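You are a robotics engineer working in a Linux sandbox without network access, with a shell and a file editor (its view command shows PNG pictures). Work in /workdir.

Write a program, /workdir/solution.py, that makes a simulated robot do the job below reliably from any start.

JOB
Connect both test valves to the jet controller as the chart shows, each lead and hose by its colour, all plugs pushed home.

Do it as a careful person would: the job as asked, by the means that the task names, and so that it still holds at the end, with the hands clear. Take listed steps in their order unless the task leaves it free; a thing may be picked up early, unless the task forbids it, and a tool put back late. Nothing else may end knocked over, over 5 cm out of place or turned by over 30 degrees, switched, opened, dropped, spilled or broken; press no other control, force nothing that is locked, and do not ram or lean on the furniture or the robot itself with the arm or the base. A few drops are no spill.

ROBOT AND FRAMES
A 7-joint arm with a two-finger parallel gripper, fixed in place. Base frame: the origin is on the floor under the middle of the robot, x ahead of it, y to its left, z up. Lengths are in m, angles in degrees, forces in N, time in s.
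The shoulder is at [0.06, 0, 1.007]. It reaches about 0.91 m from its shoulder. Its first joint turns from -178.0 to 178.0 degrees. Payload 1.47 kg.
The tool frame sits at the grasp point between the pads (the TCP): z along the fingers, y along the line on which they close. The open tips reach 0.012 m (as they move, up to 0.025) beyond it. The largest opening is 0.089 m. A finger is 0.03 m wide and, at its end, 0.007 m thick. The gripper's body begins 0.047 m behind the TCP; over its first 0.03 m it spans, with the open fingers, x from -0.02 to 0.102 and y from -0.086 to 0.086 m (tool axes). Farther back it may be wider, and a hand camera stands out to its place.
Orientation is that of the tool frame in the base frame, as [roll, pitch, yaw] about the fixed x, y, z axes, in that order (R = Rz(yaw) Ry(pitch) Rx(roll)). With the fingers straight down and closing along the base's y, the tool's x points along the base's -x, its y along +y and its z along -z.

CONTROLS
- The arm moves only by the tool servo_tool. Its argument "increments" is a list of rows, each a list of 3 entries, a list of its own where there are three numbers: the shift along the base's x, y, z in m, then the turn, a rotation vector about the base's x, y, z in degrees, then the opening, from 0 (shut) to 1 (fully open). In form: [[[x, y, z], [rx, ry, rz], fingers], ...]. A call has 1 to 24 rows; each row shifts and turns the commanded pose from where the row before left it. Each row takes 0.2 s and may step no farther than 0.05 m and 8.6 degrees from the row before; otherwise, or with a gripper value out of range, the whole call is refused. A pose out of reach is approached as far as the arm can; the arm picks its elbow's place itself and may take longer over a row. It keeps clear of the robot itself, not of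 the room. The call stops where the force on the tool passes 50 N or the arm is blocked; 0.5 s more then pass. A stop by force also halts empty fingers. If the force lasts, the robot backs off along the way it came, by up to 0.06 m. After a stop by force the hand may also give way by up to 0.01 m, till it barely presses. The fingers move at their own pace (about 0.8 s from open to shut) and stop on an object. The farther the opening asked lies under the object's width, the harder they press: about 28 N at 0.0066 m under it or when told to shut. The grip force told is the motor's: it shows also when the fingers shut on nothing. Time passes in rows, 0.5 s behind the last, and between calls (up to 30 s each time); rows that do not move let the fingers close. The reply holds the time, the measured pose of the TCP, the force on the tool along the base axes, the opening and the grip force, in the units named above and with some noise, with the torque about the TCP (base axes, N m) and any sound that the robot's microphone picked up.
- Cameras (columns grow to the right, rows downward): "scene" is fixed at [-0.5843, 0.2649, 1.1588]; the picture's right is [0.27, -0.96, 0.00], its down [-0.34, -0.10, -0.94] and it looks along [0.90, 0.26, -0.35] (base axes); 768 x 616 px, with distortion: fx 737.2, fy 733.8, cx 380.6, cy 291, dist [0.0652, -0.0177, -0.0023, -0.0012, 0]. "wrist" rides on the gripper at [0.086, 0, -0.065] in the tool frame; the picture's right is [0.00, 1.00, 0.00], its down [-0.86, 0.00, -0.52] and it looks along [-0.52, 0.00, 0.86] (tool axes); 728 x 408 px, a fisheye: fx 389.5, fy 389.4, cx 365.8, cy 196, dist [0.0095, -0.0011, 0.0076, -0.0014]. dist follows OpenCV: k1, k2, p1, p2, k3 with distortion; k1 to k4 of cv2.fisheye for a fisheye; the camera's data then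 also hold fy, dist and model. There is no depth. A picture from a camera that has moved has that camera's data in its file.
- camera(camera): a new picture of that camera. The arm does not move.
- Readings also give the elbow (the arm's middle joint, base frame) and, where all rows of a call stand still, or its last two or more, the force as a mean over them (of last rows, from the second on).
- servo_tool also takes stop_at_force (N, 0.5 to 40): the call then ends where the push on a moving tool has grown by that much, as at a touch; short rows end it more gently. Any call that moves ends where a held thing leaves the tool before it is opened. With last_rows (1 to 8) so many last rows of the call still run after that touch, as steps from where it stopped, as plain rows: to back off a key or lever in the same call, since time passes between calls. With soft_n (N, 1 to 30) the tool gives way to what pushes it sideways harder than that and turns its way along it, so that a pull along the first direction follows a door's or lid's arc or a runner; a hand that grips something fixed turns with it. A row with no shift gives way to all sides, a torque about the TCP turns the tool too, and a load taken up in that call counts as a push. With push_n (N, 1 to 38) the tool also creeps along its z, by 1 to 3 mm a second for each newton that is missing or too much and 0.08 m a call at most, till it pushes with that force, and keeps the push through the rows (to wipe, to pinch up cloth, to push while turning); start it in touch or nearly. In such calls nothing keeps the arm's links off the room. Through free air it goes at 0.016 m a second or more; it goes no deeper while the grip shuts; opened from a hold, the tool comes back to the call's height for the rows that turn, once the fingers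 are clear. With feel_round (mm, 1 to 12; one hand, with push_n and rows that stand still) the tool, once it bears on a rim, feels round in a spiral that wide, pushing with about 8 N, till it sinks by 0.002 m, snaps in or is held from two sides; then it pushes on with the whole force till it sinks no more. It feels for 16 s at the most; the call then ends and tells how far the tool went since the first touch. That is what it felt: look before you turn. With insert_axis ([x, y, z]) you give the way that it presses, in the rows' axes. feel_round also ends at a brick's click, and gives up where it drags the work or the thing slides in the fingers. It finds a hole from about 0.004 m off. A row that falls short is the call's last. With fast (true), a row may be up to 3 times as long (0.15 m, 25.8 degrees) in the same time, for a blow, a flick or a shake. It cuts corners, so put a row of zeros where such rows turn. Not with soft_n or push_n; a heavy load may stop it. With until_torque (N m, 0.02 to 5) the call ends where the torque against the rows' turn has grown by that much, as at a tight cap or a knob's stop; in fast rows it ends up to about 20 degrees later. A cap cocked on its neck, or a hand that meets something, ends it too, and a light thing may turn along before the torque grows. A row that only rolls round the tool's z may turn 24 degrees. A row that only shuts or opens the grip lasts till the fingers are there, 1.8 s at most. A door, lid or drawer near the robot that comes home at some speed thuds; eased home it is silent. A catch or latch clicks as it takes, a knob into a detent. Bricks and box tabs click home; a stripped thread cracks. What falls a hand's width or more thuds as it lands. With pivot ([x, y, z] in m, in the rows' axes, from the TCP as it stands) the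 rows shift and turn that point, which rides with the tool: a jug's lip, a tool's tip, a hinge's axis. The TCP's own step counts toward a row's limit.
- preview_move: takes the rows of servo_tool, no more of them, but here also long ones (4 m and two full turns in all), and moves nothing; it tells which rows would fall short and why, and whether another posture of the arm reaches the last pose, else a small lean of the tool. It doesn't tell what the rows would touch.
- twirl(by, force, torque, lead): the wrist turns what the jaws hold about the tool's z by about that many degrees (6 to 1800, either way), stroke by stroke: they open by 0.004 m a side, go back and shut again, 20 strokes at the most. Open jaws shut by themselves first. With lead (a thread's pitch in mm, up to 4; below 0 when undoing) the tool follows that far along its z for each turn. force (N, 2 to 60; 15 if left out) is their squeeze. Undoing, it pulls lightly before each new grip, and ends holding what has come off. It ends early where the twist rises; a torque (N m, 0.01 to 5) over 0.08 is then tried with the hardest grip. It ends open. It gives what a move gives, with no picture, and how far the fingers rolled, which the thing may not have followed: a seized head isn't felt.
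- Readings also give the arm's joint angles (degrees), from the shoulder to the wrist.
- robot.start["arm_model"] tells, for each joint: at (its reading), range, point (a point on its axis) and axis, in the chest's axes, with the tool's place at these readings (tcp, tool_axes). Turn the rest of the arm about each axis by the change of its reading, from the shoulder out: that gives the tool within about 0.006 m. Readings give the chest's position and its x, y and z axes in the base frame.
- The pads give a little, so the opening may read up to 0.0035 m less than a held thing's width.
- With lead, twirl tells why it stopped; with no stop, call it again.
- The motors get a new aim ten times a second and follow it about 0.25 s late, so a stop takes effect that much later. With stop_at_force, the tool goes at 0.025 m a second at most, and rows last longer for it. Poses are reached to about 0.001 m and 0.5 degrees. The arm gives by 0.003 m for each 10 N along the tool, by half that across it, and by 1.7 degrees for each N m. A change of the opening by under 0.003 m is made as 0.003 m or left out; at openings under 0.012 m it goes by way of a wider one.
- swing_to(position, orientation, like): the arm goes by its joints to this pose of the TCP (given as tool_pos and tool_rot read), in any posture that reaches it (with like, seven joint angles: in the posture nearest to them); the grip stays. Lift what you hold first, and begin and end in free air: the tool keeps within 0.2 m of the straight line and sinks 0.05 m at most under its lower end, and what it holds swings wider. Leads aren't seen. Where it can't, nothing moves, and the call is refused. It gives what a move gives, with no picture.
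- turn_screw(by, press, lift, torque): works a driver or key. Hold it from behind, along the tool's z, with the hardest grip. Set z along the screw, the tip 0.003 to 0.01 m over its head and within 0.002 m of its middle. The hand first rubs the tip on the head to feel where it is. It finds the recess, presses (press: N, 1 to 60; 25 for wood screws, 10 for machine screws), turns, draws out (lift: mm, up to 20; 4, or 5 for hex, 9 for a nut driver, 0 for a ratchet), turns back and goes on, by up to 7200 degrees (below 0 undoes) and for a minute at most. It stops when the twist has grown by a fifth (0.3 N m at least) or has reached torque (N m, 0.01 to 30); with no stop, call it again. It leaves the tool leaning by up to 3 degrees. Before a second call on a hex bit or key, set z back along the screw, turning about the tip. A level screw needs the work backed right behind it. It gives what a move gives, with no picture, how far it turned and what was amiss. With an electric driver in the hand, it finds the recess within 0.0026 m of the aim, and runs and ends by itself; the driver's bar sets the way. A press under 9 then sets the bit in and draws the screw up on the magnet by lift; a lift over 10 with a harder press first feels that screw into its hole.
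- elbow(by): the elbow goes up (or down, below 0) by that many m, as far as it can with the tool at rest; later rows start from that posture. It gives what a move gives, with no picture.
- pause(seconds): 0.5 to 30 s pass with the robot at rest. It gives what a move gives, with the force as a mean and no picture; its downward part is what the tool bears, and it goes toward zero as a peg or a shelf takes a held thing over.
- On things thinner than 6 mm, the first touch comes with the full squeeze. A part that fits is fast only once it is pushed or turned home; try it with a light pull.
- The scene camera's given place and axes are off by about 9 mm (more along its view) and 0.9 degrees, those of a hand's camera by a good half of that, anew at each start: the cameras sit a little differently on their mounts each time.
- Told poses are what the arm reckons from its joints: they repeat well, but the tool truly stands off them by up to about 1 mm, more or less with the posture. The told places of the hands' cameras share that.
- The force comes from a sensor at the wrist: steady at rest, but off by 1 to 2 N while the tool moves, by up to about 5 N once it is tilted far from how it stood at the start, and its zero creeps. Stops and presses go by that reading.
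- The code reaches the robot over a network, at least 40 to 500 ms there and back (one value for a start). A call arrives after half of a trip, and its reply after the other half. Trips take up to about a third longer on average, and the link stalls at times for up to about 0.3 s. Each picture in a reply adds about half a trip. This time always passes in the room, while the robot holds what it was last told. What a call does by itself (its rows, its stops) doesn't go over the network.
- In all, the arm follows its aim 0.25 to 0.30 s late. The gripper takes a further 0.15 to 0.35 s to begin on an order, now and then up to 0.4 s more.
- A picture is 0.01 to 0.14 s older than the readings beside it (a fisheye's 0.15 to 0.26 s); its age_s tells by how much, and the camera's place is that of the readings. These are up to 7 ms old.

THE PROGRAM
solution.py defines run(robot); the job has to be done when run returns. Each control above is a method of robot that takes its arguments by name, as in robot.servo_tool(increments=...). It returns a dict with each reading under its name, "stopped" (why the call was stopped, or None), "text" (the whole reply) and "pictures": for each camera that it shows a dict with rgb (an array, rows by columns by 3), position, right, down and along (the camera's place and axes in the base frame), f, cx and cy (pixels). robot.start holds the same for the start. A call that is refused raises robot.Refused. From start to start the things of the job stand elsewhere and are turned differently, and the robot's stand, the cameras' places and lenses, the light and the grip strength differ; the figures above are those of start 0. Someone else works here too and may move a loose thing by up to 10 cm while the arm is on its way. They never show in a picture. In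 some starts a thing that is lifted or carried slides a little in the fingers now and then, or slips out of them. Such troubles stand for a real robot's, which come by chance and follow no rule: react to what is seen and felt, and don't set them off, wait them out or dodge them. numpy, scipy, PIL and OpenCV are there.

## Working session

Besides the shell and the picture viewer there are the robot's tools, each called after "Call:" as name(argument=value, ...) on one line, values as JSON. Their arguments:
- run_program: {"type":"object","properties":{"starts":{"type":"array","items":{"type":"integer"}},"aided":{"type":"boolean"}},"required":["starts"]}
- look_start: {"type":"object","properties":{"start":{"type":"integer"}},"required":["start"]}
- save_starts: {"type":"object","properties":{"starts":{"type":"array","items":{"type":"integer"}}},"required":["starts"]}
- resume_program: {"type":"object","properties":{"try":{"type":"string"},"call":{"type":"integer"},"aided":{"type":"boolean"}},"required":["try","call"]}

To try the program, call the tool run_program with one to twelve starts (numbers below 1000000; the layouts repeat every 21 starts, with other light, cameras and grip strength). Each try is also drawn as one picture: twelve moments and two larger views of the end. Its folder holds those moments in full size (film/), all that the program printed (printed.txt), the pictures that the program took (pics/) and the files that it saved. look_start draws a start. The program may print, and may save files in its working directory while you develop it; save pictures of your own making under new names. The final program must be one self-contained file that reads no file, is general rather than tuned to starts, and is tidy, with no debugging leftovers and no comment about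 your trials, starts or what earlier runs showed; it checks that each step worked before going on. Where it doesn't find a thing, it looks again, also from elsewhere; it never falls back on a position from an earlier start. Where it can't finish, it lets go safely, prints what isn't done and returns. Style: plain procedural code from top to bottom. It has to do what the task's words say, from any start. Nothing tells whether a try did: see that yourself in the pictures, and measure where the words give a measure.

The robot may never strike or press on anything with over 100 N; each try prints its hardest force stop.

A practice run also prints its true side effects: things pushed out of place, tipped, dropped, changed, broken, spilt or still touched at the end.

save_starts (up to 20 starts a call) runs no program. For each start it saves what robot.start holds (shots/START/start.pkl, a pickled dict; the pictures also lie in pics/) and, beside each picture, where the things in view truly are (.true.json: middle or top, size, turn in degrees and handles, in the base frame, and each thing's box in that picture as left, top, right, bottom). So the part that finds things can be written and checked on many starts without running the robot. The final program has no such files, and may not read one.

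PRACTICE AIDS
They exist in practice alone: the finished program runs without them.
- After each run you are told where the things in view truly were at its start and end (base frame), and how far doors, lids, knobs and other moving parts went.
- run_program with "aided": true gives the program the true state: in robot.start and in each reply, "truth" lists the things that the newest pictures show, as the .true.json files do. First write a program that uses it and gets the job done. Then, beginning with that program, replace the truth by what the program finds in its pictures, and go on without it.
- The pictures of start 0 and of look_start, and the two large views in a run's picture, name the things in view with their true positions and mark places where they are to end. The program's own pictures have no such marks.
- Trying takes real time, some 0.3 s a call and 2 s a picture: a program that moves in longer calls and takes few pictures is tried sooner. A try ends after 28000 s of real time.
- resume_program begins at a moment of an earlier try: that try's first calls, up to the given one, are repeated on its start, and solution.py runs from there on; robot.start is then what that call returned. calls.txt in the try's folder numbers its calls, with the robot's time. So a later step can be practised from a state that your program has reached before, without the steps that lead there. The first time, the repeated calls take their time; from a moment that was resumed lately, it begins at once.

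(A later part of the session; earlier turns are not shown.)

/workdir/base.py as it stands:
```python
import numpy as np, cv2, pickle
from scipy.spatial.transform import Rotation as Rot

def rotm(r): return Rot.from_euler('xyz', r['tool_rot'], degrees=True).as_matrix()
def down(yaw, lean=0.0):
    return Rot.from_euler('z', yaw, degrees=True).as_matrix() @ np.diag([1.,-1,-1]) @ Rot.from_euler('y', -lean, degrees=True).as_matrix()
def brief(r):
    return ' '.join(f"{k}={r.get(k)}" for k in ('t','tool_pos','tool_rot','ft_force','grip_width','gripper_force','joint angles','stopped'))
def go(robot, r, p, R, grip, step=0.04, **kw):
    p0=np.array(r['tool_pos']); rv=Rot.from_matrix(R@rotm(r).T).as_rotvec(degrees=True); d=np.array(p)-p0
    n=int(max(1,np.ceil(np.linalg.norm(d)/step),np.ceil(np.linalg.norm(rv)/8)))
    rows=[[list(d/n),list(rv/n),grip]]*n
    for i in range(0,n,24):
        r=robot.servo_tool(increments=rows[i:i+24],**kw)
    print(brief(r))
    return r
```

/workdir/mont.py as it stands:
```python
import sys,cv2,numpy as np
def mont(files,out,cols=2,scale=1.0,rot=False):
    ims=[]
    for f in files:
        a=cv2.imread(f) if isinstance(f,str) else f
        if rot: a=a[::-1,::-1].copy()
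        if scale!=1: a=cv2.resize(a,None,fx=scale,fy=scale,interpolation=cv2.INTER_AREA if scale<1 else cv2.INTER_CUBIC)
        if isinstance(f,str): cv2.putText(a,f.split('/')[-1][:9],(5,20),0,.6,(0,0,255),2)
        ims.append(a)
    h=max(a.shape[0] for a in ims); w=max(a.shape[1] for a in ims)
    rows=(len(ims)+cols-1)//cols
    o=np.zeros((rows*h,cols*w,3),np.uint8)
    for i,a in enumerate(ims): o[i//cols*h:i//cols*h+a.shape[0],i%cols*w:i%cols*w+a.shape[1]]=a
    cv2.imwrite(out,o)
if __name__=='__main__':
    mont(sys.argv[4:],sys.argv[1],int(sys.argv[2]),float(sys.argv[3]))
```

Call:
run_program(starts=[0,1,2,3,4,5,6,7,8,9,10], aided=true)

```text
start 0: the program ran to its end; ended at 14 s after 9 calls; force stops 0; side effects: none; picture: runs/004_start0/film.png
truly, at the start (base frame, m): blue air hose middle [0.123, 0.517, 0.743]; blue hose plug middle [-0.125, 0.514, 0.747], turned 90.0 degrees; blue hose plug middle [0.371, 0.534, 0.747], turned 97.0 degrees; black trigger lead middle [0.239, 0.401, 0.743]; black plug middle [0.011, 0.377, 0.747], turned 96.0 degrees; black plug middle [0.469, 0.422, 0.747], turned 96.0 degrees; green air hose middle [0.323, 0.494, 0.743]; green hose plug middle [0.111, 0.493, 0.747], turned 88.0 degrees; green hose plug middle [0.536, 0.496, 0.747], turned -90.0 degrees; yellow trigger lead middle [0.261, 0.548, 0.743]; yellow plug middle [0.067, 0.544, 0.747], turned 91.0 degrees; yellow plug middle [0.455, 0.547, 0.747], turned 91.0 degrees
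truly, at the end (base frame, m): blue air hose middle [0.123, 0.517, 0.743]; blue hose plug middle [-0.125, 0.514, 0.747], turned 90.0 degrees; blue hose plug middle [0.371, 0.534, 0.747], turned 97.0 degrees; black trigger lead middle [0.239, 0.401, 0.743]; black plug middle [0.011, 0.377, 0.747], turned 96.0 degrees; black plug middle [0.469, 0.422, 0.747], turned 96.0 degrees; green air hose middle [0.323, 0.494, 0.743]; green hose plug middle [0.111, 0.493, 0.747], turned 88.0 degrees; green hose plug middle [0.536, 0.496, 0.747], turned -90.0 degrees; yellow trigger lead middle [0.261, 0.548, 0.743]; yellow plug middle [0.067, 0.544, 0.747], turned 91.0 degrees; yellow plug middle [0.455, 0.547, 0.747], turned 91.0 degrees
t=3.0 tool_pos=[0.2698, 0.3806, 1.1305] tool_rot=[179.8, -0.2, 90.1] ft_force=[-0.1, -0.3, 0.1] grip_width=0.0889 gripper_force=0.0 joint angles=[41.0, -7.9, 18.2, 98.3, 2.5, 88.9, -31.1] stopped=None
t=6.0 tool_pos=[0.2702, 0.3806, 1.1302] tool_rot=[-179.9, 0.0, -0.2] ft_force=[-0.1, -0.2, 0.1] grip_width=0.0889 gripper_force=0.2 joint angles=[34.5, -8.0, 24.0, 98.1, 3.3, 89.2, 58.5] stopped=None
t=9.0 tool_pos=[0.2704, 0.3807, 1.1301] tool_rot=[-179.9, 0.3, -90.1] ft_force=[-0.1, -0.1, 0.0] grip_width=0.0889 gripper_force=0.1 joint angles=[27.4, -8.7, 30.2, 98.3, 4.5, 89.0, 147.4] stopped=None
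t=12.1 tool_pos=[0.3797, 0.4502, 0.9593] tool_rot=[-180.0, 9.9, -90.0] ft_force=[-0.2, 0.0, 0.0] grip_width=0.0889 gripper_force=0.1 joint angles=[26.1, 11.6, 28.4, 107.9, 0.5, 53.8, 143.3] stopped=None
t=13.9 tool_pos=[0.1502, 0.4499, 0.9605] tool_rot=[-179.8, 10.0, -89.8] ft_force=[0.0, -0.4, 0.1] grip_width=0.0889 gripper_force=0.0 joint angles=[36.6, -10.8, 39.6, 129.7, 12.0, 49.5, 159.1] stopped=None

start 1: the program ran to its end; ended at 16 s after 9 calls; force stops 0; side effects: none; picture: runs/004_start1/film.png
truly, at the start (base frame, m): blue air hose middle [0.365, 0.423, 0.743]; blue hose plug middle [0.119, 0.394, 0.747], turned 97.0 degrees; blue hose plug middle [0.612, 0.449, 0.747], turned 97.0 degrees; black trigger lead middle [0.31, 0.483, 0.744]; black plug middle [0.085, 0.45, 0.747], turned -92.0 degrees; black plug middle [0.536, 0.519, 0.747], turned 99.0 degrees; green air hose middle [0.164, 0.482, 0.743]; green hose plug middle [-0.047, 0.487, 0.747], turned 87.0 degrees; green hose plug middle [0.374, 0.462, 0.747], turned -93.0 degrees; yellow trigger lead middle [0.254, 0.53, 0.743]; yellow plug middle [0.06, 0.541, 0.747], turned 86.0 degrees; yellow plug middle [0.447, 0.516, 0.747], turned 87.0 degrees
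truly, at the end (base frame, m): blue air hose middle [0.365, 0.423, 0.743]; blue hose plug middle [0.119, 0.394, 0.747], turned 97.0 degrees; blue hose plug middle [0.612, 0.449, 0.747], turned 97.0 degrees; black trigger lead middle [0.31, 0.483, 0.744]; black plug middle [0.085, 0.45, 0.747], turned -92.0 degrees; black plug middle [0.536, 0.519, 0.747], turned 99.0 degrees; green air hose middle [0.164, 0.482, 0.743]; green hose plug middle [-0.047, 0.487, 0.747], turned 87.0 degrees; green hose plug middle [0.374, 0.462, 0.747], turned -93.0 degrees; yellow trigger lead middle [0.254, 0.53, 0.743]; yellow plug middle [0.06, 0.541, 0.747], turned 86.0 degrees; yellow plug middle [0.447, 0.516, 0.747], turned 87.0 degrees
t=3.1 tool_pos=[0.2696, 0.3804, 1.1289] tool_rot=[-179.8, 0.1, 90.1] ft_force=[-0.3, 0.2, 0.1] grip_width=0.0888 gripper_force=0.1 joint angles=[51.5, -7.2, 8.7, 98.1, 1.2, 89.3, -30.0] stopped=None
t=6.3 tool_pos=[0.2692, 0.3805, 1.1303] tool_rot=[179.8, 0.2, -0.4] ft_force=[-0.4, -0.1, -0.2] grip_width=0.0888 gripper_force=0.0 joint angles=[45.1, -7.4, 14.6, 97.9, 1.9, 89.5, 59.9] stopped=None
t=9.4 tool_pos=[0.2711, 0.3806, 1.1304] tool_rot=[179.7, -0.1, -89.7] ft_force=[-0.5, 0.1, 0.0] grip_width=0.0888 gripper_force=0.1 joint angles=[38.6, -7.5, 20.3, 97.6, 2.8, 89.6, 148.3] stopped=None
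t=13.5 tool_pos=[0.3795, 0.4505, 0.9612] tool_rot=[-179.8, 9.8, -90.2] ft_force=[-0.2, 0.3, -0.4] grip_width=0.0888 gripper_force=0.1 joint angles=[40.6, 10.4, 12.9, 107.7, 4.1, 54.1, 141.2] stopped=None
t=15.5 tool_pos=[0.1498, 0.4501, 0.9597] tool_rot=[-179.8, 9.8, -90.0] ft_force=[-0.5, 0.3, -0.2] grip_width=0.0888 gripper_force=0.1 joint angles=[51.3, -9.0, 25.8, 129.8, 7.8, 49.0, 162.6] stopped=None

start 2: the program ran to its end; ended at 14 s after 9 calls; force stops 0; side effects: none; picture: runs/004_start2/film.png
truly, at the start (base frame, m): blue air hose middle [0.316, 0.492, 0.744]; blue hose plug middle [0.072, 0.456, 0.747], turned 94.0 degrees; blue hose plug middle [0.561, 0.527, 0.747], turned -82.0 degrees; black trigger lead middle [0.289, 0.479, 0.743]; black plug middle [0.061, 0.493, 0.747], turned 89.0 degrees; black plug middle [0.517, 0.482, 0.747], turned 93.0 degrees; green air hose middle [0.153, 0.52, 0.743]; green hose plug middle [-0.059, 0.518, 0.747], turned 90.0 degrees; green hose plug middle [0.365, 0.519, 0.747], turned 90.0 degrees; yellow trigger lead middle [0.323, 0.57, 0.743]; yellow plug middle [0.129, 0.574, 0.747], turned 88.0 degrees; yellow plug middle [0.517, 0.562, 0.747], turned 89.0 degrees
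truly, at the end (base frame, m): blue air hose middle [0.316, 0.492, 0.744]; blue hose plug middle [0.072, 0.456, 0.747], turned 94.0 degrees; blue hose plug middle [0.561, 0.527, 0.747], turned -82.0 degrees; black trigger lead middle [0.289, 0.479, 0.743]; black plug middle [0.061, 0.493, 0.747], turned 89.0 degrees; black plug middle [0.517, 0.482, 0.747], turned 93.0 degrees; green air hose middle [0.153, 0.52, 0.743]; green hose plug middle [-0.059, 0.518, 0.747], turned 90.0 degrees; green hose plug middle [0.365, 0.519, 0.747], turned 90.0 degrees; yellow trigger lead middle [0.323, 0.57, 0.743]; yellow plug middle [0.129, 0.574, 0.747], turned 88.0 degrees; yellow plug middle [0.517, 0.562, 0.747], turned 89.0 degrees
t=3.0 tool_pos=[0.2711, 0.3801, 1.1294] tool_rot=[179.8, 0.0, 89.8] ft_force=[-0.4, 0.0, 0.0] grip_width=0.0888 gripper_force=0.0 joint angles=[105.2, -9.7, -39.3, 98.2, -6.3, 89.4, -23.4] stopped=None
t=6.0 tool_pos=[0.269, 0.3805, 1.1291] tool_rot=[-179.8, 0.0, 0.1] ft_force=[-0.5, -0.1, 0.1] grip_width=0.0888 gripper_force=0.0 joint angles=[96.8, -9.1, -31.9, 98.5, -4.7, 89.0, 65.2] stopped=None
t=9.0 tool_pos=[0.27, 0.3803, 1.1306] tool_rot=[179.9, 0.1, -90.0] ft_force=[-0.2, 0.0, 0.2] grip_width=0.0888 gripper_force=0.1 joint angles=[90.8, -8.3, -26.9, 98.1, -3.6, 89.3, 154.2] stopped=None
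t=12.3 tool_pos=[0.3798, 0.4496, 0.9598] tool_rot=[-179.8, 9.6, -89.9] ft_force=[-0.5, -0.1, 0.1] grip_width=0.0888 gripper_force=0.0 joint angles=[80.6, 11.9, -30.3, 107.3, 14.4, 55.5, 133.8] stopped=None
t=14.2 tool_pos=[0.1503, 0.45, 0.9601] tool_rot=[-180.0, 10.3, -90.0] ft_force=[0.3, -0.2, 0.1] grip_width=0.0888 gripper_force=0.0 joint angles=[99.2, -9.0, -20.6, 130.2, -1.5, 48.1, 169.4] stopped=None

start 3: the program ran to its end; ended at 16 s after 9 calls; force stops 0; side effects: none; picture: runs/004_start3/film.png
truly, at the start (base frame, m): blue air hose middle [0.234, 0.393, 0.743]; blue hose plug middle [-0.013, 0.403, 0.747], turned 88.0 degrees; blue hose plug middle [0.482, 0.38, 0.747], turned 88.0 degrees; black trigger lead middle [0.343, 0.488, 0.743]; black plug middle [0.117, 0.452, 0.747], turned 96.0 degrees; black plug middle [0.57, 0.523, 0.747], turned 96.0 degrees; green air hose middle [0.19, 0.501, 0.744]; green hose plug middle [-0.018, 0.541, 0.747], turned -100.0 degrees; green hose plug middle [0.394, 0.444, 0.747], turned 70.0 degrees; yellow trigger lead middle [0.296, 0.512, 0.744]; yellow plug middle [0.128, 0.601, 0.747], turned 48.0 degrees; yellow plug middle [0.484, 0.466, 0.747], turned -100.0 degrees
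truly, at the end (base frame, m): blue air hose middle [0.234, 0.393, 0.743]; blue hose plug middle [-0.013, 0.403, 0.747], turned 88.0 degrees; blue hose plug middle [0.482, 0.38, 0.747], turned 88.0 degrees; black trigger lead middle [0.343, 0.488, 0.743]; black plug middle [0.117, 0.452, 0.747], turned 96.0 degrees; black plug middle [0.57, 0.523, 0.747], turned 96.0 degrees; green air hose middle [0.19, 0.501, 0.744]; green hose plug middle [-0.018, 0.541, 0.747], turned -100.0 degrees; green hose plug middle [0.394, 0.444, 0.747], turned 70.0 degrees; yellow trigger lead middle [0.296, 0.512, 0.744]; yellow plug middle [0.128, 0.601, 0.747], turned 48.0 degrees; yellow plug middle [0.484, 0.466, 0.747], turned -100.0 degrees
t=3.1 tool_pos=[0.2702, 0.3797, 1.1297] tool_rot=[180.0, 0.1, 89.9] ft_force=[0.1, 0.4, 0.3] grip_width=0.0888 gripper_force=0.0 joint angles=[54.5, -7.4, 6.0, 98.2, 0.7, 89.2, -29.5] stopped=None
t=6.2 tool_pos=[0.2706, 0.3796, 1.1295] tool_rot=[179.9, 0.0, 0.0] ft_force=[0.2, 0.0, 0.6] grip_width=0.0888 gripper_force=0.1 joint angles=[47.8, -7.5, 11.9, 98.3, 1.5, 89.2, 59.7] stopped=None
t=9.3 tool_pos=[0.2699, 0.3798, 1.1299] tool_rot=[-179.9, 0.0, -90.0] ft_force=[-0.1, 0.4, 0.4] grip_width=0.0888 gripper_force=0.0 joint angles=[41.1, -7.9, 18.1, 98.3, 2.3, 89.2, 149.0] stopped=None
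t=12.8 tool_pos=[0.3807, 0.4499, 0.9608] tool_rot=[-179.9, 9.8, -90.1] ft_force=[0.1, 0.2, 1.0] grip_width=0.0888 gripper_force=0.1 joint angles=[42.6, 10.6, 10.6, 107.5, 4.8, 54.3, 140.5] stopped=None
t=15.1 tool_pos=[0.1494, 0.4492, 0.9597] tool_rot=[-179.6, 9.9, -90.0] ft_force=[-0.4, 0.1, 0.2] grip_width=0.0888 gripper_force=0.0 joint angles=[53.5, -9.2, 23.8, 130.1, 7.4, 48.7, 162.8] stopped=None

start 4: the program ran to its end; ended at 14 s after 9 calls; force stops 0; side effects: none; picture: runs/004_start4/film.png
truly, at the start (base frame, m): blue air hose middle [0.302, 0.363, 0.743]; blue hose plug middle [0.055, 0.337, 0.747], turned 96.0 degrees; blue hose plug middle [0.549, 0.387, 0.747], turned 96.0 degrees; black trigger lead middle [0.177, 0.422, 0.743]; black plug middle [-0.051, 0.446, 0.747], turned 83.0 degrees; black plug middle [0.406, 0.394, 0.747], turned 84.0 degrees; green air hose middle [0.232, 0.447, 0.743]; green hose plug middle [0.02, 0.448, 0.747], turned -94.0 degrees; green hose plug middle [0.444, 0.443, 0.747], turned 90.0 degrees; yellow trigger lead middle [0.333, 0.477, 0.743]; yellow plug middle [0.14, 0.47, 0.747], turned 87.0 degrees; yellow plug middle [0.527, 0.49, 0.747], turned 95.0 degrees
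truly, at the end (base frame, m): blue air hose middle [0.302, 0.363, 0.743]; blue hose plug middle [0.055, 0.337, 0.747], turned 96.0 degrees; blue hose plug middle [0.549, 0.387, 0.747], turned 96.0 degrees; black trigger lead middle [0.177, 0.422, 0.743]; black plug middle [-0.051, 0.446, 0.747], turned 83.0 degrees; black plug middle [0.406, 0.394, 0.747], turned 84.0 degrees; green air hose middle [0.232, 0.447, 0.743]; green hose plug middle [0.02, 0.448, 0.747], turned -94.0 degrees; green hose plug middle [0.444, 0.443, 0.747], turned 90.0 degrees; yellow trigger lead middle [0.333, 0.477, 0.743]; yellow plug middle [0.14, 0.47, 0.747], turned 87.0 degrees; yellow plug middle [0.527, 0.49, 0.747], turned 95.0 degrees
t=3.2 tool_pos=[0.2702, 0.3798, 1.1294] tool_rot=[-179.8, -0.1, 89.8] ft_force=[0.2, 0.0, -0.3] grip_width=0.0889 gripper_force=0.1 joint angles=[54.4, -7.5, 5.9, 98.4, 1.0, 89.0, -29.6] stopped=None
t=6.2 tool_pos=[0.2697, 0.3799, 1.1296] tool_rot=[179.9, -0.1, 0.0] ft_force=[0.1, 0.0, -0.1] grip_width=0.0889 gripper_force=0.1 joint angles=[47.7, -7.6, 12.1, 98.3, 1.5, 89.2, 59.8] stopped=None
t=9.2 tool_pos=[0.2701, 0.3795, 1.1295] tool_rot=[179.9, 0.1, -89.8] ft_force=[0.3, 0.1, -0.3] grip_width=0.0889 gripper_force=0.2 joint angles=[40.8, -7.9, 18.2, 98.4, 2.6, 89.1, 148.6] stopped=None
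t=12.2 tool_pos=[0.3799, 0.4503, 0.9607] tool_rot=[179.8, 9.9, -90.0] ft_force=[0.0, 0.5, 0.3] grip_width=0.0889 gripper_force=0.0 joint angles=[43.2, 10.6, 9.9, 107.4, 5.4, 54.5, 140.0] stopped=None
t=14.1 tool_pos=[0.15, 0.4506, 0.9594] tool_rot=[-179.9, 10.0, -90.0] ft_force=[0.4, 0.5, -0.3] grip_width=0.0889 gripper_force=0.2 joint angles=[54.0, -8.8, 23.1, 129.9, 7.4, 48.6, 162.8] stopped=None

start 5: the program ran to its end; ended at 15 s after 9 calls; force stops 0; side effects: none; picture: runs/004_start5/film.png
truly, at the start (base frame, m): blue air hose middle [0.414, 0.385, 0.743]; blue hose plug middle [0.168, 0.356, 0.747], turned -75.0 degrees; blue hose plug middle [0.661, 0.412, 0.747], turned 97.0 degrees; black trigger lead middle [0.289, 0.351, 0.743]; black plug middle [0.06, 0.375, 0.747], turned 84.0 degrees; black plug middle [0.517, 0.324, 0.747], turned 84.0 degrees; green air hose middle [0.372, 0.449, 0.743]; green hose plug middle [0.16, 0.446, 0.747], turned 91.0 degrees; green hose plug middle [0.584, 0.449, 0.747], turned -90.0 degrees; yellow trigger lead middle [0.336, 0.492, 0.743]; yellow plug middle [0.142, 0.492, 0.747], turned 89.0 degrees; yellow plug middle [0.53, 0.487, 0.747], turned 90.0 degrees
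truly, at the end (base frame, m): blue air hose middle [0.414, 0.385, 0.743]; blue hose plug middle [0.168, 0.356, 0.747], turned -75.0 degrees; blue hose plug middle [0.661, 0.412, 0.747], turned 97.0 degrees; black trigger lead middle [0.289, 0.351, 0.743]; black plug middle [0.06, 0.375, 0.747], turned 84.0 degrees; black plug middle [0.517, 0.324, 0.747], turned 84.0 degrees; green air hose middle [0.372, 0.449, 0.743]; green hose plug middle [0.16, 0.446, 0.747], turned 91.0 degrees; green hose plug middle [0.584, 0.449, 0.747], turned -90.0 degrees; yellow trigger lead middle [0.336, 0.492, 0.743]; yellow plug middle [0.142, 0.492, 0.747], turned 89.0 degrees; yellow plug middle [0.53, 0.487, 0.747], turned 90.0 degrees
t=3.1 tool_pos=[0.2693, 0.3802, 1.1298] tool_rot=[179.9, 0.2, 89.9] ft_force=[-0.3, 0.1, -0.2] grip_width=0.0888 gripper_force=0.0 joint angles=[60.3, -7.3, 0.9, 98.1, 0.0, 89.3, -28.7] stopped=None
t=6.1 tool_pos=[0.2705, 0.3798, 1.1303] tool_rot=[179.9, -0.2, 0.0] ft_force=[-0.3, 0.2, -0.3] grip_width=0.0888 gripper_force=0.0 joint angles=[53.3, -7.4, 7.1, 98.2, 0.7, 89.2, 60.3] stopped=None
t=9.2 tool_pos=[0.2708, 0.3802, 1.13] tool_rot=[180.0, -0.2, -90.0] ft_force=[-0.3, 0.1, -0.2] grip_width=0.0888 gripper_force=0.1 joint angles=[46.4, -7.3, 13.3, 97.9, 1.6, 89.4, 149.6] stopped=None
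t=12.4 tool_pos=[0.3802, 0.4496, 0.9609] tool_rot=[-179.7, 10.0, -89.6] ft_force=[0.2, 0.2, 0.2] grip_width=0.0888 gripper_force=0.0 joint angles=[48.9, 10.2, 3.8, 107.8, 6.5, 54.1, 138.9] stopped=None
t=14.5 tool_pos=[0.1494, 0.4496, 0.9582] tool_rot=[179.9, 10.3, -90.3] ft_force=[0.0, 0.3, -0.1] grip_width=0.0888 gripper_force=0.1 joint angles=[59.7, -8.8, 17.6, 130.5, 6.7, 48.0, 163.6] stopped=None

start 6: the program ran to its end; ended at 14 s after 9 calls; force stops 0; side effects: none; picture: runs/004_start6/film.png
truly, at the start (base frame, m): blue air hose middle [0.275, 0.386, 0.743]; blue hose plug middle [0.027, 0.392, 0.747], turned 89.0 degrees; blue hose plug middle [0.523, 0.378, 0.747], turned 88.0 degrees; black trigger lead middle [0.233, 0.464, 0.743]; black plug middle [0.004, 0.479, 0.747], turned 86.0 degrees; black plug middle [0.463, 0.447, 0.747], turned 86.0 degrees; green air hose middle [0.344, 0.484, 0.743]; green hose plug middle [0.132, 0.492, 0.747], turned 88.0 degrees; green hose plug middle [0.556, 0.474, 0.747], turned -93.0 degrees; yellow trigger lead middle [0.312, 0.539, 0.743]; yellow plug middle [0.118, 0.535, 0.747], turned 91.0 degrees; yellow plug middle [0.506, 0.54, 0.747], turned 92.0 degrees
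truly, at the end (base frame, m): blue air hose middle [0.275, 0.386, 0.743]; blue hose plug middle [0.027, 0.392, 0.747], turned 89.0 degrees; blue hose plug middle [0.523, 0.378, 0.747], turned 88.0 degrees; black trigger lead middle [0.233, 0.464, 0.743]; black plug middle [0.004, 0.479, 0.747], turned 86.0 degrees; black plug middle [0.463, 0.447, 0.747], turned 86.0 degrees; green air hose middle [0.344, 0.484, 0.743]; green hose plug middle [0.132, 0.492, 0.747], turned 88.0 degrees; green hose plug middle [0.556, 0.474, 0.747], turned -93.0 degrees; yellow trigger lead middle [0.312, 0.539, 0.743]; yellow plug middle [0.118, 0.535, 0.747], turned 91.0 degrees; yellow plug middle [0.506, 0.54, 0.747], turned 92.0 degrees
t=3.0 tool_pos=[0.2698, 0.3805, 1.1301] tool_rot=[180.0, 0.2, 89.8] ft_force=[-0.2, 0.0, 0.4] grip_width=0.0889 gripper_force=0.1 joint angles=[41.0, -7.6, 18.3, 97.9, 2.3, 89.5, -30.7] stopped=None
t=6.0 tool_pos=[0.2704, 0.3807, 1.1302] tool_rot=[180.0, 0.0, 0.0] ft_force=[-0.1, -0.1, 0.0] grip_width=0.0889 gripper_force=0.0 joint angles=[34.7, -7.9, 23.9, 98.0, 3.2, 89.3, 58.3] stopped=None
t=9.0 tool_pos=[0.2701, 0.3792, 1.1309] tool_rot=[180.0, 0.0, -89.8] ft_force=[-0.4, -0.3, 0.1] grip_width=0.0889 gripper_force=0.2 joint angles=[27.7, -8.7, 29.9, 98.1, 4.3, 89.5, 147.1] stopped=None
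t=12.0 tool_pos=[0.3799, 0.4503, 0.9597] tool_rot=[-179.9, 9.8, -89.9] ft_force=[-0.6, 0.4, 0.0] grip_width=0.0889 gripper_force=0.1 joint angles=[26.4, 11.7, 28.1, 107.7, 0.3, 54.0, 143.4] stopped=None
t=13.9 tool_pos=[0.1498, 0.4498, 0.9593] tool_rot=[-179.7, 9.8, -90.0] ft_force=[-0.7, 0.1, -0.4] grip_width=0.0889 gripper_force=0.1 joint angles=[37.0, -10.6, 39.4, 129.8, 11.6, 49.3, 159.6] stopped=None

start 7: the program ran to its end; ended at 16 s after 9 calls; force stops 0; side effects: none; picture: runs/004_start7/film.png
truly, at the start (base frame, m): blue air hose middle [0.12, 0.448, 0.743]; blue hose plug middle [-0.128, 0.438, 0.747], turned 92.0 degrees; blue hose plug middle [0.368, 0.455, 0.747], turned 92.0 degrees; black trigger lead middle [0.266, 0.496, 0.743]; black plug middle [0.036, 0.488, 0.747], turned 92.0 degrees; black plug middle [0.496, 0.501, 0.747], turned 92.0 degrees; green air hose middle [0.235, 0.564, 0.743]; green hose plug middle [0.024, 0.546, 0.747], turned 95.0 degrees; green hose plug middle [0.447, 0.579, 0.747], turned -86.0 degrees; yellow trigger lead middle [0.133, 0.594, 0.743]; yellow plug middle [-0.061, 0.586, 0.747], turned 92.0 degrees; yellow plug middle [0.327, 0.599, 0.747], turned 93.0 degrees
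truly, at the end (base frame, m): blue air hose middle [0.12, 0.448, 0.743]; blue hose plug middle [-0.128, 0.438, 0.747], turned 92.0 degrees; blue hose plug middle [0.368, 0.455, 0.747], turned 92.0 degrees; black trigger lead middle [0.266, 0.496, 0.743]; black plug middle [0.036, 0.488, 0.747], turned 92.0 degrees; black plug middle [0.496, 0.501, 0.747], turned 92.0 degrees; green air hose middle [0.235, 0.564, 0.743]; green hose plug middle [0.024, 0.546, 0.747], turned 95.0 degrees; green hose plug middle [0.447, 0.579, 0.747], turned -86.0 degrees; yellow trigger lead middle [0.133, 0.594, 0.743]; yellow plug middle [-0.061, 0.586, 0.747], turned 92.0 degrees; yellow plug middle [0.327, 0.599, 0.747], turned 93.0 degrees
t=3.0 tool_pos=[0.2699, 0.3798, 1.1295] tool_rot=[179.8, 0.0, 89.8] ft_force=[0.0, 0.0, 0.0] grip_width=0.0888 gripper_force=0.0 joint angles=[41.1, -7.9, 18.2, 98.4, 2.3, 89.1, -30.8] stopped=None
t=6.1 tool_pos=[0.2697, 0.3796, 1.1292] tool_rot=[-179.8, -0.1, 0.2] ft_force=[0.0, -0.1, 0.1] grip_width=0.0888 gripper_force=0.0 joint angles=[34.5, -8.5, 23.9, 98.7, 3.4, 88.9, 57.9] stopped=None
t=9.2 tool_pos=[0.2691, 0.3798, 1.1307] tool_rot=[-179.9, 0.3, -90.3] ft_force=[0.1, 0.3, 0.2] grip_width=0.0888 gripper_force=0.1 joint angles=[27.2, -9.0, 30.3, 98.4, 4.6, 89.2, 147.4] stopped=None
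t=12.4 tool_pos=[0.3808, 0.4508, 0.9603] tool_rot=[179.9, 9.5, -89.7] ft_force=[0.0, -0.1, 0.0] grip_width=0.0888 gripper_force=0.0 joint angles=[26.1, 12.1, 28.5, 107.0, 0.0, 54.7, 143.5] stopped=None
t=15.3 tool_pos=[0.1499, 0.4494, 0.9592] tool_rot=[180.0, 10.3, -89.7] ft_force=[-0.1, 0.0, 0.2] grip_width=0.0888 gripper_force=0.0 joint angles=[36.6, -11.0, 39.6, 130.2, 12.6, 48.9, 158.5] stopped=None

start 8: the program ran to its end; ended at 15 s after 9 calls; force stops 0; side effects: none; picture: runs/004_start8/film.png
truly, at the start (base frame, m): blue air hose middle [0.136, 0.349, 0.743]; blue hose plug middle [-0.111, 0.364, 0.747], turned 87.0 degrees; blue hose plug middle [0.384, 0.331, 0.747], turned 86.0 degrees; black trigger lead middle [0.283, 0.385, 0.743]; black plug middle [0.053, 0.389, 0.747], turned 89.0 degrees; black plug middle [0.513, 0.379, 0.747], turned 89.0 degrees; green air hose middle [0.309, 0.404, 0.744]; green hose plug middle [0.149, 0.289, 0.746], turned 134.0 degrees; green hose plug middle [0.513, 0.423, 0.747], turned -94.0 degrees; yellow trigger lead middle [0.127, 0.458, 0.743]; yellow plug middle [-0.064, 0.424, 0.747], turned 100.0 degrees; yellow plug middle [0.319, 0.489, 0.747], turned 101.0 degrees
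truly, at the end (base frame, m): blue air hose middle [0.136, 0.349, 0.743]; blue hose plug middle [-0.111, 0.364, 0.747], turned 87.0 degrees; blue hose plug middle [0.384, 0.331, 0.747], turned 86.0 degrees; black trigger lead middle [0.283, 0.385, 0.743]; black plug middle [0.053, 0.389, 0.747], turned 89.0 degrees; black plug middle [0.513, 0.379, 0.747], turned 89.0 degrees; green air hose middle [0.309, 0.404, 0.744]; green hose plug middle [0.149, 0.289, 0.746], turned 134.0 degrees; green hose plug middle [0.513, 0.423, 0.747], turned -94.0 degrees; yellow trigger lead middle [0.127, 0.458, 0.743]; yellow plug middle [-0.064, 0.424, 0.747], turned 100.0 degrees; yellow plug middle [0.319, 0.489, 0.747], turned 101.0 degrees
t=3.1 tool_pos=[0.2701, 0.3804, 1.1306] tool_rot=[180.0, 0.0, 89.9] ft_force=[-0.3, -0.1, -0.2] grip_width=0.0888 gripper_force=0.0 joint angles=[69.8, -7.3, -7.9, 98.0, -1.0, 89.3, -27.9] stopped=None
t=6.3 tool_pos=[0.2706, 0.3805, 1.1291] tool_rot=[179.9, 0.0, 0.2] ft_force=[-0.2, 0.1, 0.0] grip_width=0.0888 gripper_force=0.1 joint angles=[62.2, -7.2, -1.0, 98.2, -0.2, 89.1, 61.0] stopped=None
t=9.4 tool_pos=[0.2698, 0.3808, 1.1302] tool_rot=[-179.9, 0.0, -90.1] ft_force=[0.0, -0.1, -0.1] grip_width=0.0888 gripper_force=0.2 joint angles=[61.6, -7.2, -0.4, 98.1, -0.1, 89.2, 151.4] stopped=None
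t=12.7 tool_pos=[0.3807, 0.4495, 0.9599] tool_rot=[179.9, 9.9, -90.0] ft_force=[0.1, -0.2, 0.1] grip_width=0.0888 gripper_force=0.0 joint angles=[55.5, 10.4, -3.3, 107.5, 8.2, 54.5, 138.0] stopped=None
t=14.9 tool_pos=[0.1499, 0.4498, 0.9598] tool_rot=[-179.8, 10.0, -90.0] ft_force=[0.1, -0.1, -0.2] grip_width=0.0888 gripper_force=0.1 joint angles=[66.3, -8.4, 11.3, 130.0, 4.8, 48.6, 164.8] stopped=None

start 9: the program ran to its end; ended at 16 s after 9 calls; force stops 0; side effects: none; picture: runs/004_start9/film.png
truly, at the start (base frame, m): blue air hose middle [0.076, 0.493, 0.743]; blue hose plug middle [-0.165, 0.544, 0.747], turned 72.0 degrees; blue hose plug middle [0.313, 0.435, 0.747], turned -96.0 degrees; black trigger lead middle [0.141, 0.461, 0.744]; black plug middle [-0.083, 0.461, 0.747], turned 71.0 degrees; black plug middle [0.367, 0.468, 0.747], turned -99.0 degrees; green air hose middle [0.137, 0.533, 0.743]; green hose plug middle [-0.074, 0.547, 0.747], turned 81.0 degrees; green hose plug middle [0.349, 0.526, 0.747], turned -93.0 degrees; yellow trigger lead middle [0.178, 0.587, 0.743]; yellow plug middle [-0.015, 0.59, 0.747], turned 89.0 degrees; yellow plug middle [0.373, 0.581, 0.747], turned 90.0 degrees
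truly, at the end (base frame, m): blue air hose middle [0.076, 0.493, 0.743]; blue hose plug middle [-0.165, 0.544, 0.747], turned 72.0 degrees; blue hose plug middle [0.313, 0.435, 0.747], turned -96.0 degrees; black trigger lead middle [0.141, 0.461, 0.744]; black plug middle [-0.083, 0.461, 0.747], turned 71.0 degrees; black plug middle [0.367, 0.468, 0.747], turned -99.0 degrees; green air hose middle [0.137, 0.533, 0.743]; green hose plug middle [-0.074, 0.547, 0.747], turned 81.0 degrees; green hose plug middle [0.349, 0.526, 0.747], turned -93.0 degrees; yellow trigger lead middle [0.178, 0.587, 0.743]; yellow plug middle [-0.015, 0.59, 0.747], turned 89.0 degrees; yellow plug middle [0.373, 0.581, 0.747], turned 90.0 degrees
t=3.0 tool_pos=[0.2703, 0.3795, 1.1302] tool_rot=[-180.0, 0.1, 89.8] ft_force=[0.3, -0.3, 0.2] grip_width=0.0888 gripper_force=0.0 joint angles=[49.2, -7.5, 10.8, 98.1, 1.3, 89.3, -30.0] stopped=None
t=6.0 tool_pos=[0.2702, 0.3795, 1.13] tool_rot=[-180.0, 0.1, 0.3] ft_force=[-0.2, -0.1, 0.3] grip_width=0.0888 gripper_force=0.1 joint angles=[42.6, -7.7, 16.6, 98.2, 2.3, 89.2, 58.8] stopped=None
t=9.0 tool_pos=[0.2703, 0.3795, 1.1299] tool_rot=[-180.0, -0.3, -90.2] ft_force=[-0.1, 0.1, 0.2] grip_width=0.0888 gripper_force=0.0 joint angles=[35.9, -7.9, 22.8, 98.0, 2.9, 89.5, 148.6] stopped=None
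t=12.8 tool_pos=[0.3795, 0.4502, 0.9613] tool_rot=[179.8, 10.2, -89.9] ft_force=[0.0, 0.2, 0.2] grip_width=0.0888 gripper_force=0.0 joint angles=[33.2, 10.9, 20.7, 107.8, 2.9, 54.0, 141.5] stopped=None
t=15.5 tool_pos=[0.1516, 0.4504, 0.9596] tool_rot=[-179.8, 9.9, -89.8] ft_force=[-0.1, 0.0, 0.3] grip_width=0.0888 gripper_force=0.1 joint angles=[49.1, -9.1, 27.6, 129.7, 8.4, 48.9, 161.6] stopped=None

start 10: the program ran to its end; ended at 17 s after 9 calls; force stops 0; side effects: none; picture: runs/004_start10/film.png
truly, at the start (base frame, m): blue air hose middle [0.261, 0.349, 0.743]; blue hose plug middle [0.014, 0.334, 0.747], turned 93.0 degrees; blue hose plug middle [0.509, 0.361, 0.747], turned 93.0 degrees; black trigger lead middle [0.466, 0.416, 0.743]; black plug middle [0.239, 0.378, 0.747], turned 99.0 degrees; black plug middle [0.693, 0.451, 0.747], turned 100.0 degrees; green air hose middle [0.291, 0.455, 0.743]; green hose plug middle [0.079, 0.46, 0.747], turned 85.0 degrees; green hose plug middle [0.503, 0.46, 0.747], turned -85.0 degrees; yellow trigger lead middle [0.415, 0.489, 0.743]; yellow plug middle [0.222, 0.498, 0.747], turned 87.0 degrees; yellow plug middle [0.609, 0.476, 0.747], turned 88.0 degrees
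truly, at the end (base frame, m): blue air hose middle [0.261, 0.349, 0.743]; blue hose plug middle [0.014, 0.334, 0.747], turned 93.0 degrees; blue hose plug middle [0.509, 0.361, 0.747], turned 93.0 degrees; black trigger lead middle [0.466, 0.416, 0.743]; black plug middle [0.239, 0.378, 0.747], turned 99.0 degrees; black plug middle [0.693, 0.451, 0.747], turned 100.0 degrees; green air hose middle [0.291, 0.455, 0.743]; green hose plug middle [0.079, 0.46, 0.747], turned 85.0 degrees; green hose plug middle [0.503, 0.46, 0.747], turned -85.0 degrees; yellow trigger lead middle [0.415, 0.489, 0.743]; yellow plug middle [0.222, 0.498, 0.747], turned 87.0 degrees; yellow plug middle [0.609, 0.476, 0.747], turned 88.0 degrees
t=3.1 tool_pos=[0.2704, 0.3797, 1.1295] tool_rot=[-179.9, 0.2, 90.0] ft_force=[0.0, 0.4, -0.2] grip_width=0.0888 gripper_force=0.0 joint angles=[49.0, -7.3, 10.9, 98.0, 1.4, 89.4, -30.2] stopped=None
t=6.5 tool_pos=[0.2705, 0.3794, 1.1304] tool_rot=[180.0, -0.2, 0.0] ft_force=[0.1, 0.4, 0.2] grip_width=0.0888 gripper_force=0.1 joint angles=[42.4, -7.8, 16.9, 98.2, 2.1, 89.2, 59.1] stopped=None
t=9.8 tool_pos=[0.27, 0.3797, 1.1301] tool_rot=[-180.0, -0.1, -90.1] ft_force=[0.1, 0.2, 0.1] grip_width=0.0888 gripper_force=0.1 joint angles=[35.6, -8.0, 23.0, 98.1, 3.0, 89.3, 148.5] stopped=None
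t=13.8 tool_pos=[0.3804, 0.4494, 0.9602] tool_rot=[179.9, 9.7, -89.6] ft_force=[0.0, 0.8, 0.3] grip_width=0.0888 gripper_force=0.1 joint angles=[33.1, 11.1, 20.8, 107.6, 2.5, 54.4, 141.6] stopped=None
t=16.6 tool_pos=[0.1493, 0.4506, 0.96] tool_rot=[-179.7, 10.2, -89.8] ft_force=[-0.3, 0.4, 0.4] grip_width=0.0888 gripper_force=0.1 joint angles=[49.0, -9.5, 28.0, 130.1, 8.6, 48.5, 161.8] stopped=None
```

```bash
cd /workdir; sed -i 's/^    print(brief(r))/    LOG.write(brief(r)+"\\n"); LOG.flush()/' base.py; sed -i 's/^def rotm/LOG=open("log.txt","w")\ndef rotm/' base.py; tail -9 solution.py | grep -v '^    return r' > /tmp/x; cat base.py /tmp/x > solution.py; tail -12 solution.py;  python3 mont.py v/a.png 3 0.8 runs/004_start{0,8,9,10}/pics/00[5-9]_wrist.png
```

```text
        r=robot.servo_tool(increments=rows[i:i+24],**kw)
    LOG.write(brief(r)+"\n"); LOG.flush()
    return r
def run(robot):
    r=robot.start
    def pic(n='wrist'):
        q=robot.camera(camera=n); return q
    r=go(robot,r,[0.27,0.38,1.13],down(90),1)
    r=go(robot,r,[0.27,0.38,1.13],down(0),1)
    r=go(robot,r,[0.27,0.38,1.13],down(-90),1); robot.pause(seconds=0.5); pic()
    r=go(robot,r,[0.38,0.45,0.96],down(-90,10),1); pic()
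    r=go(robot,r,[0.15,0.45,0.96],down(-90,10),1); pic()
```

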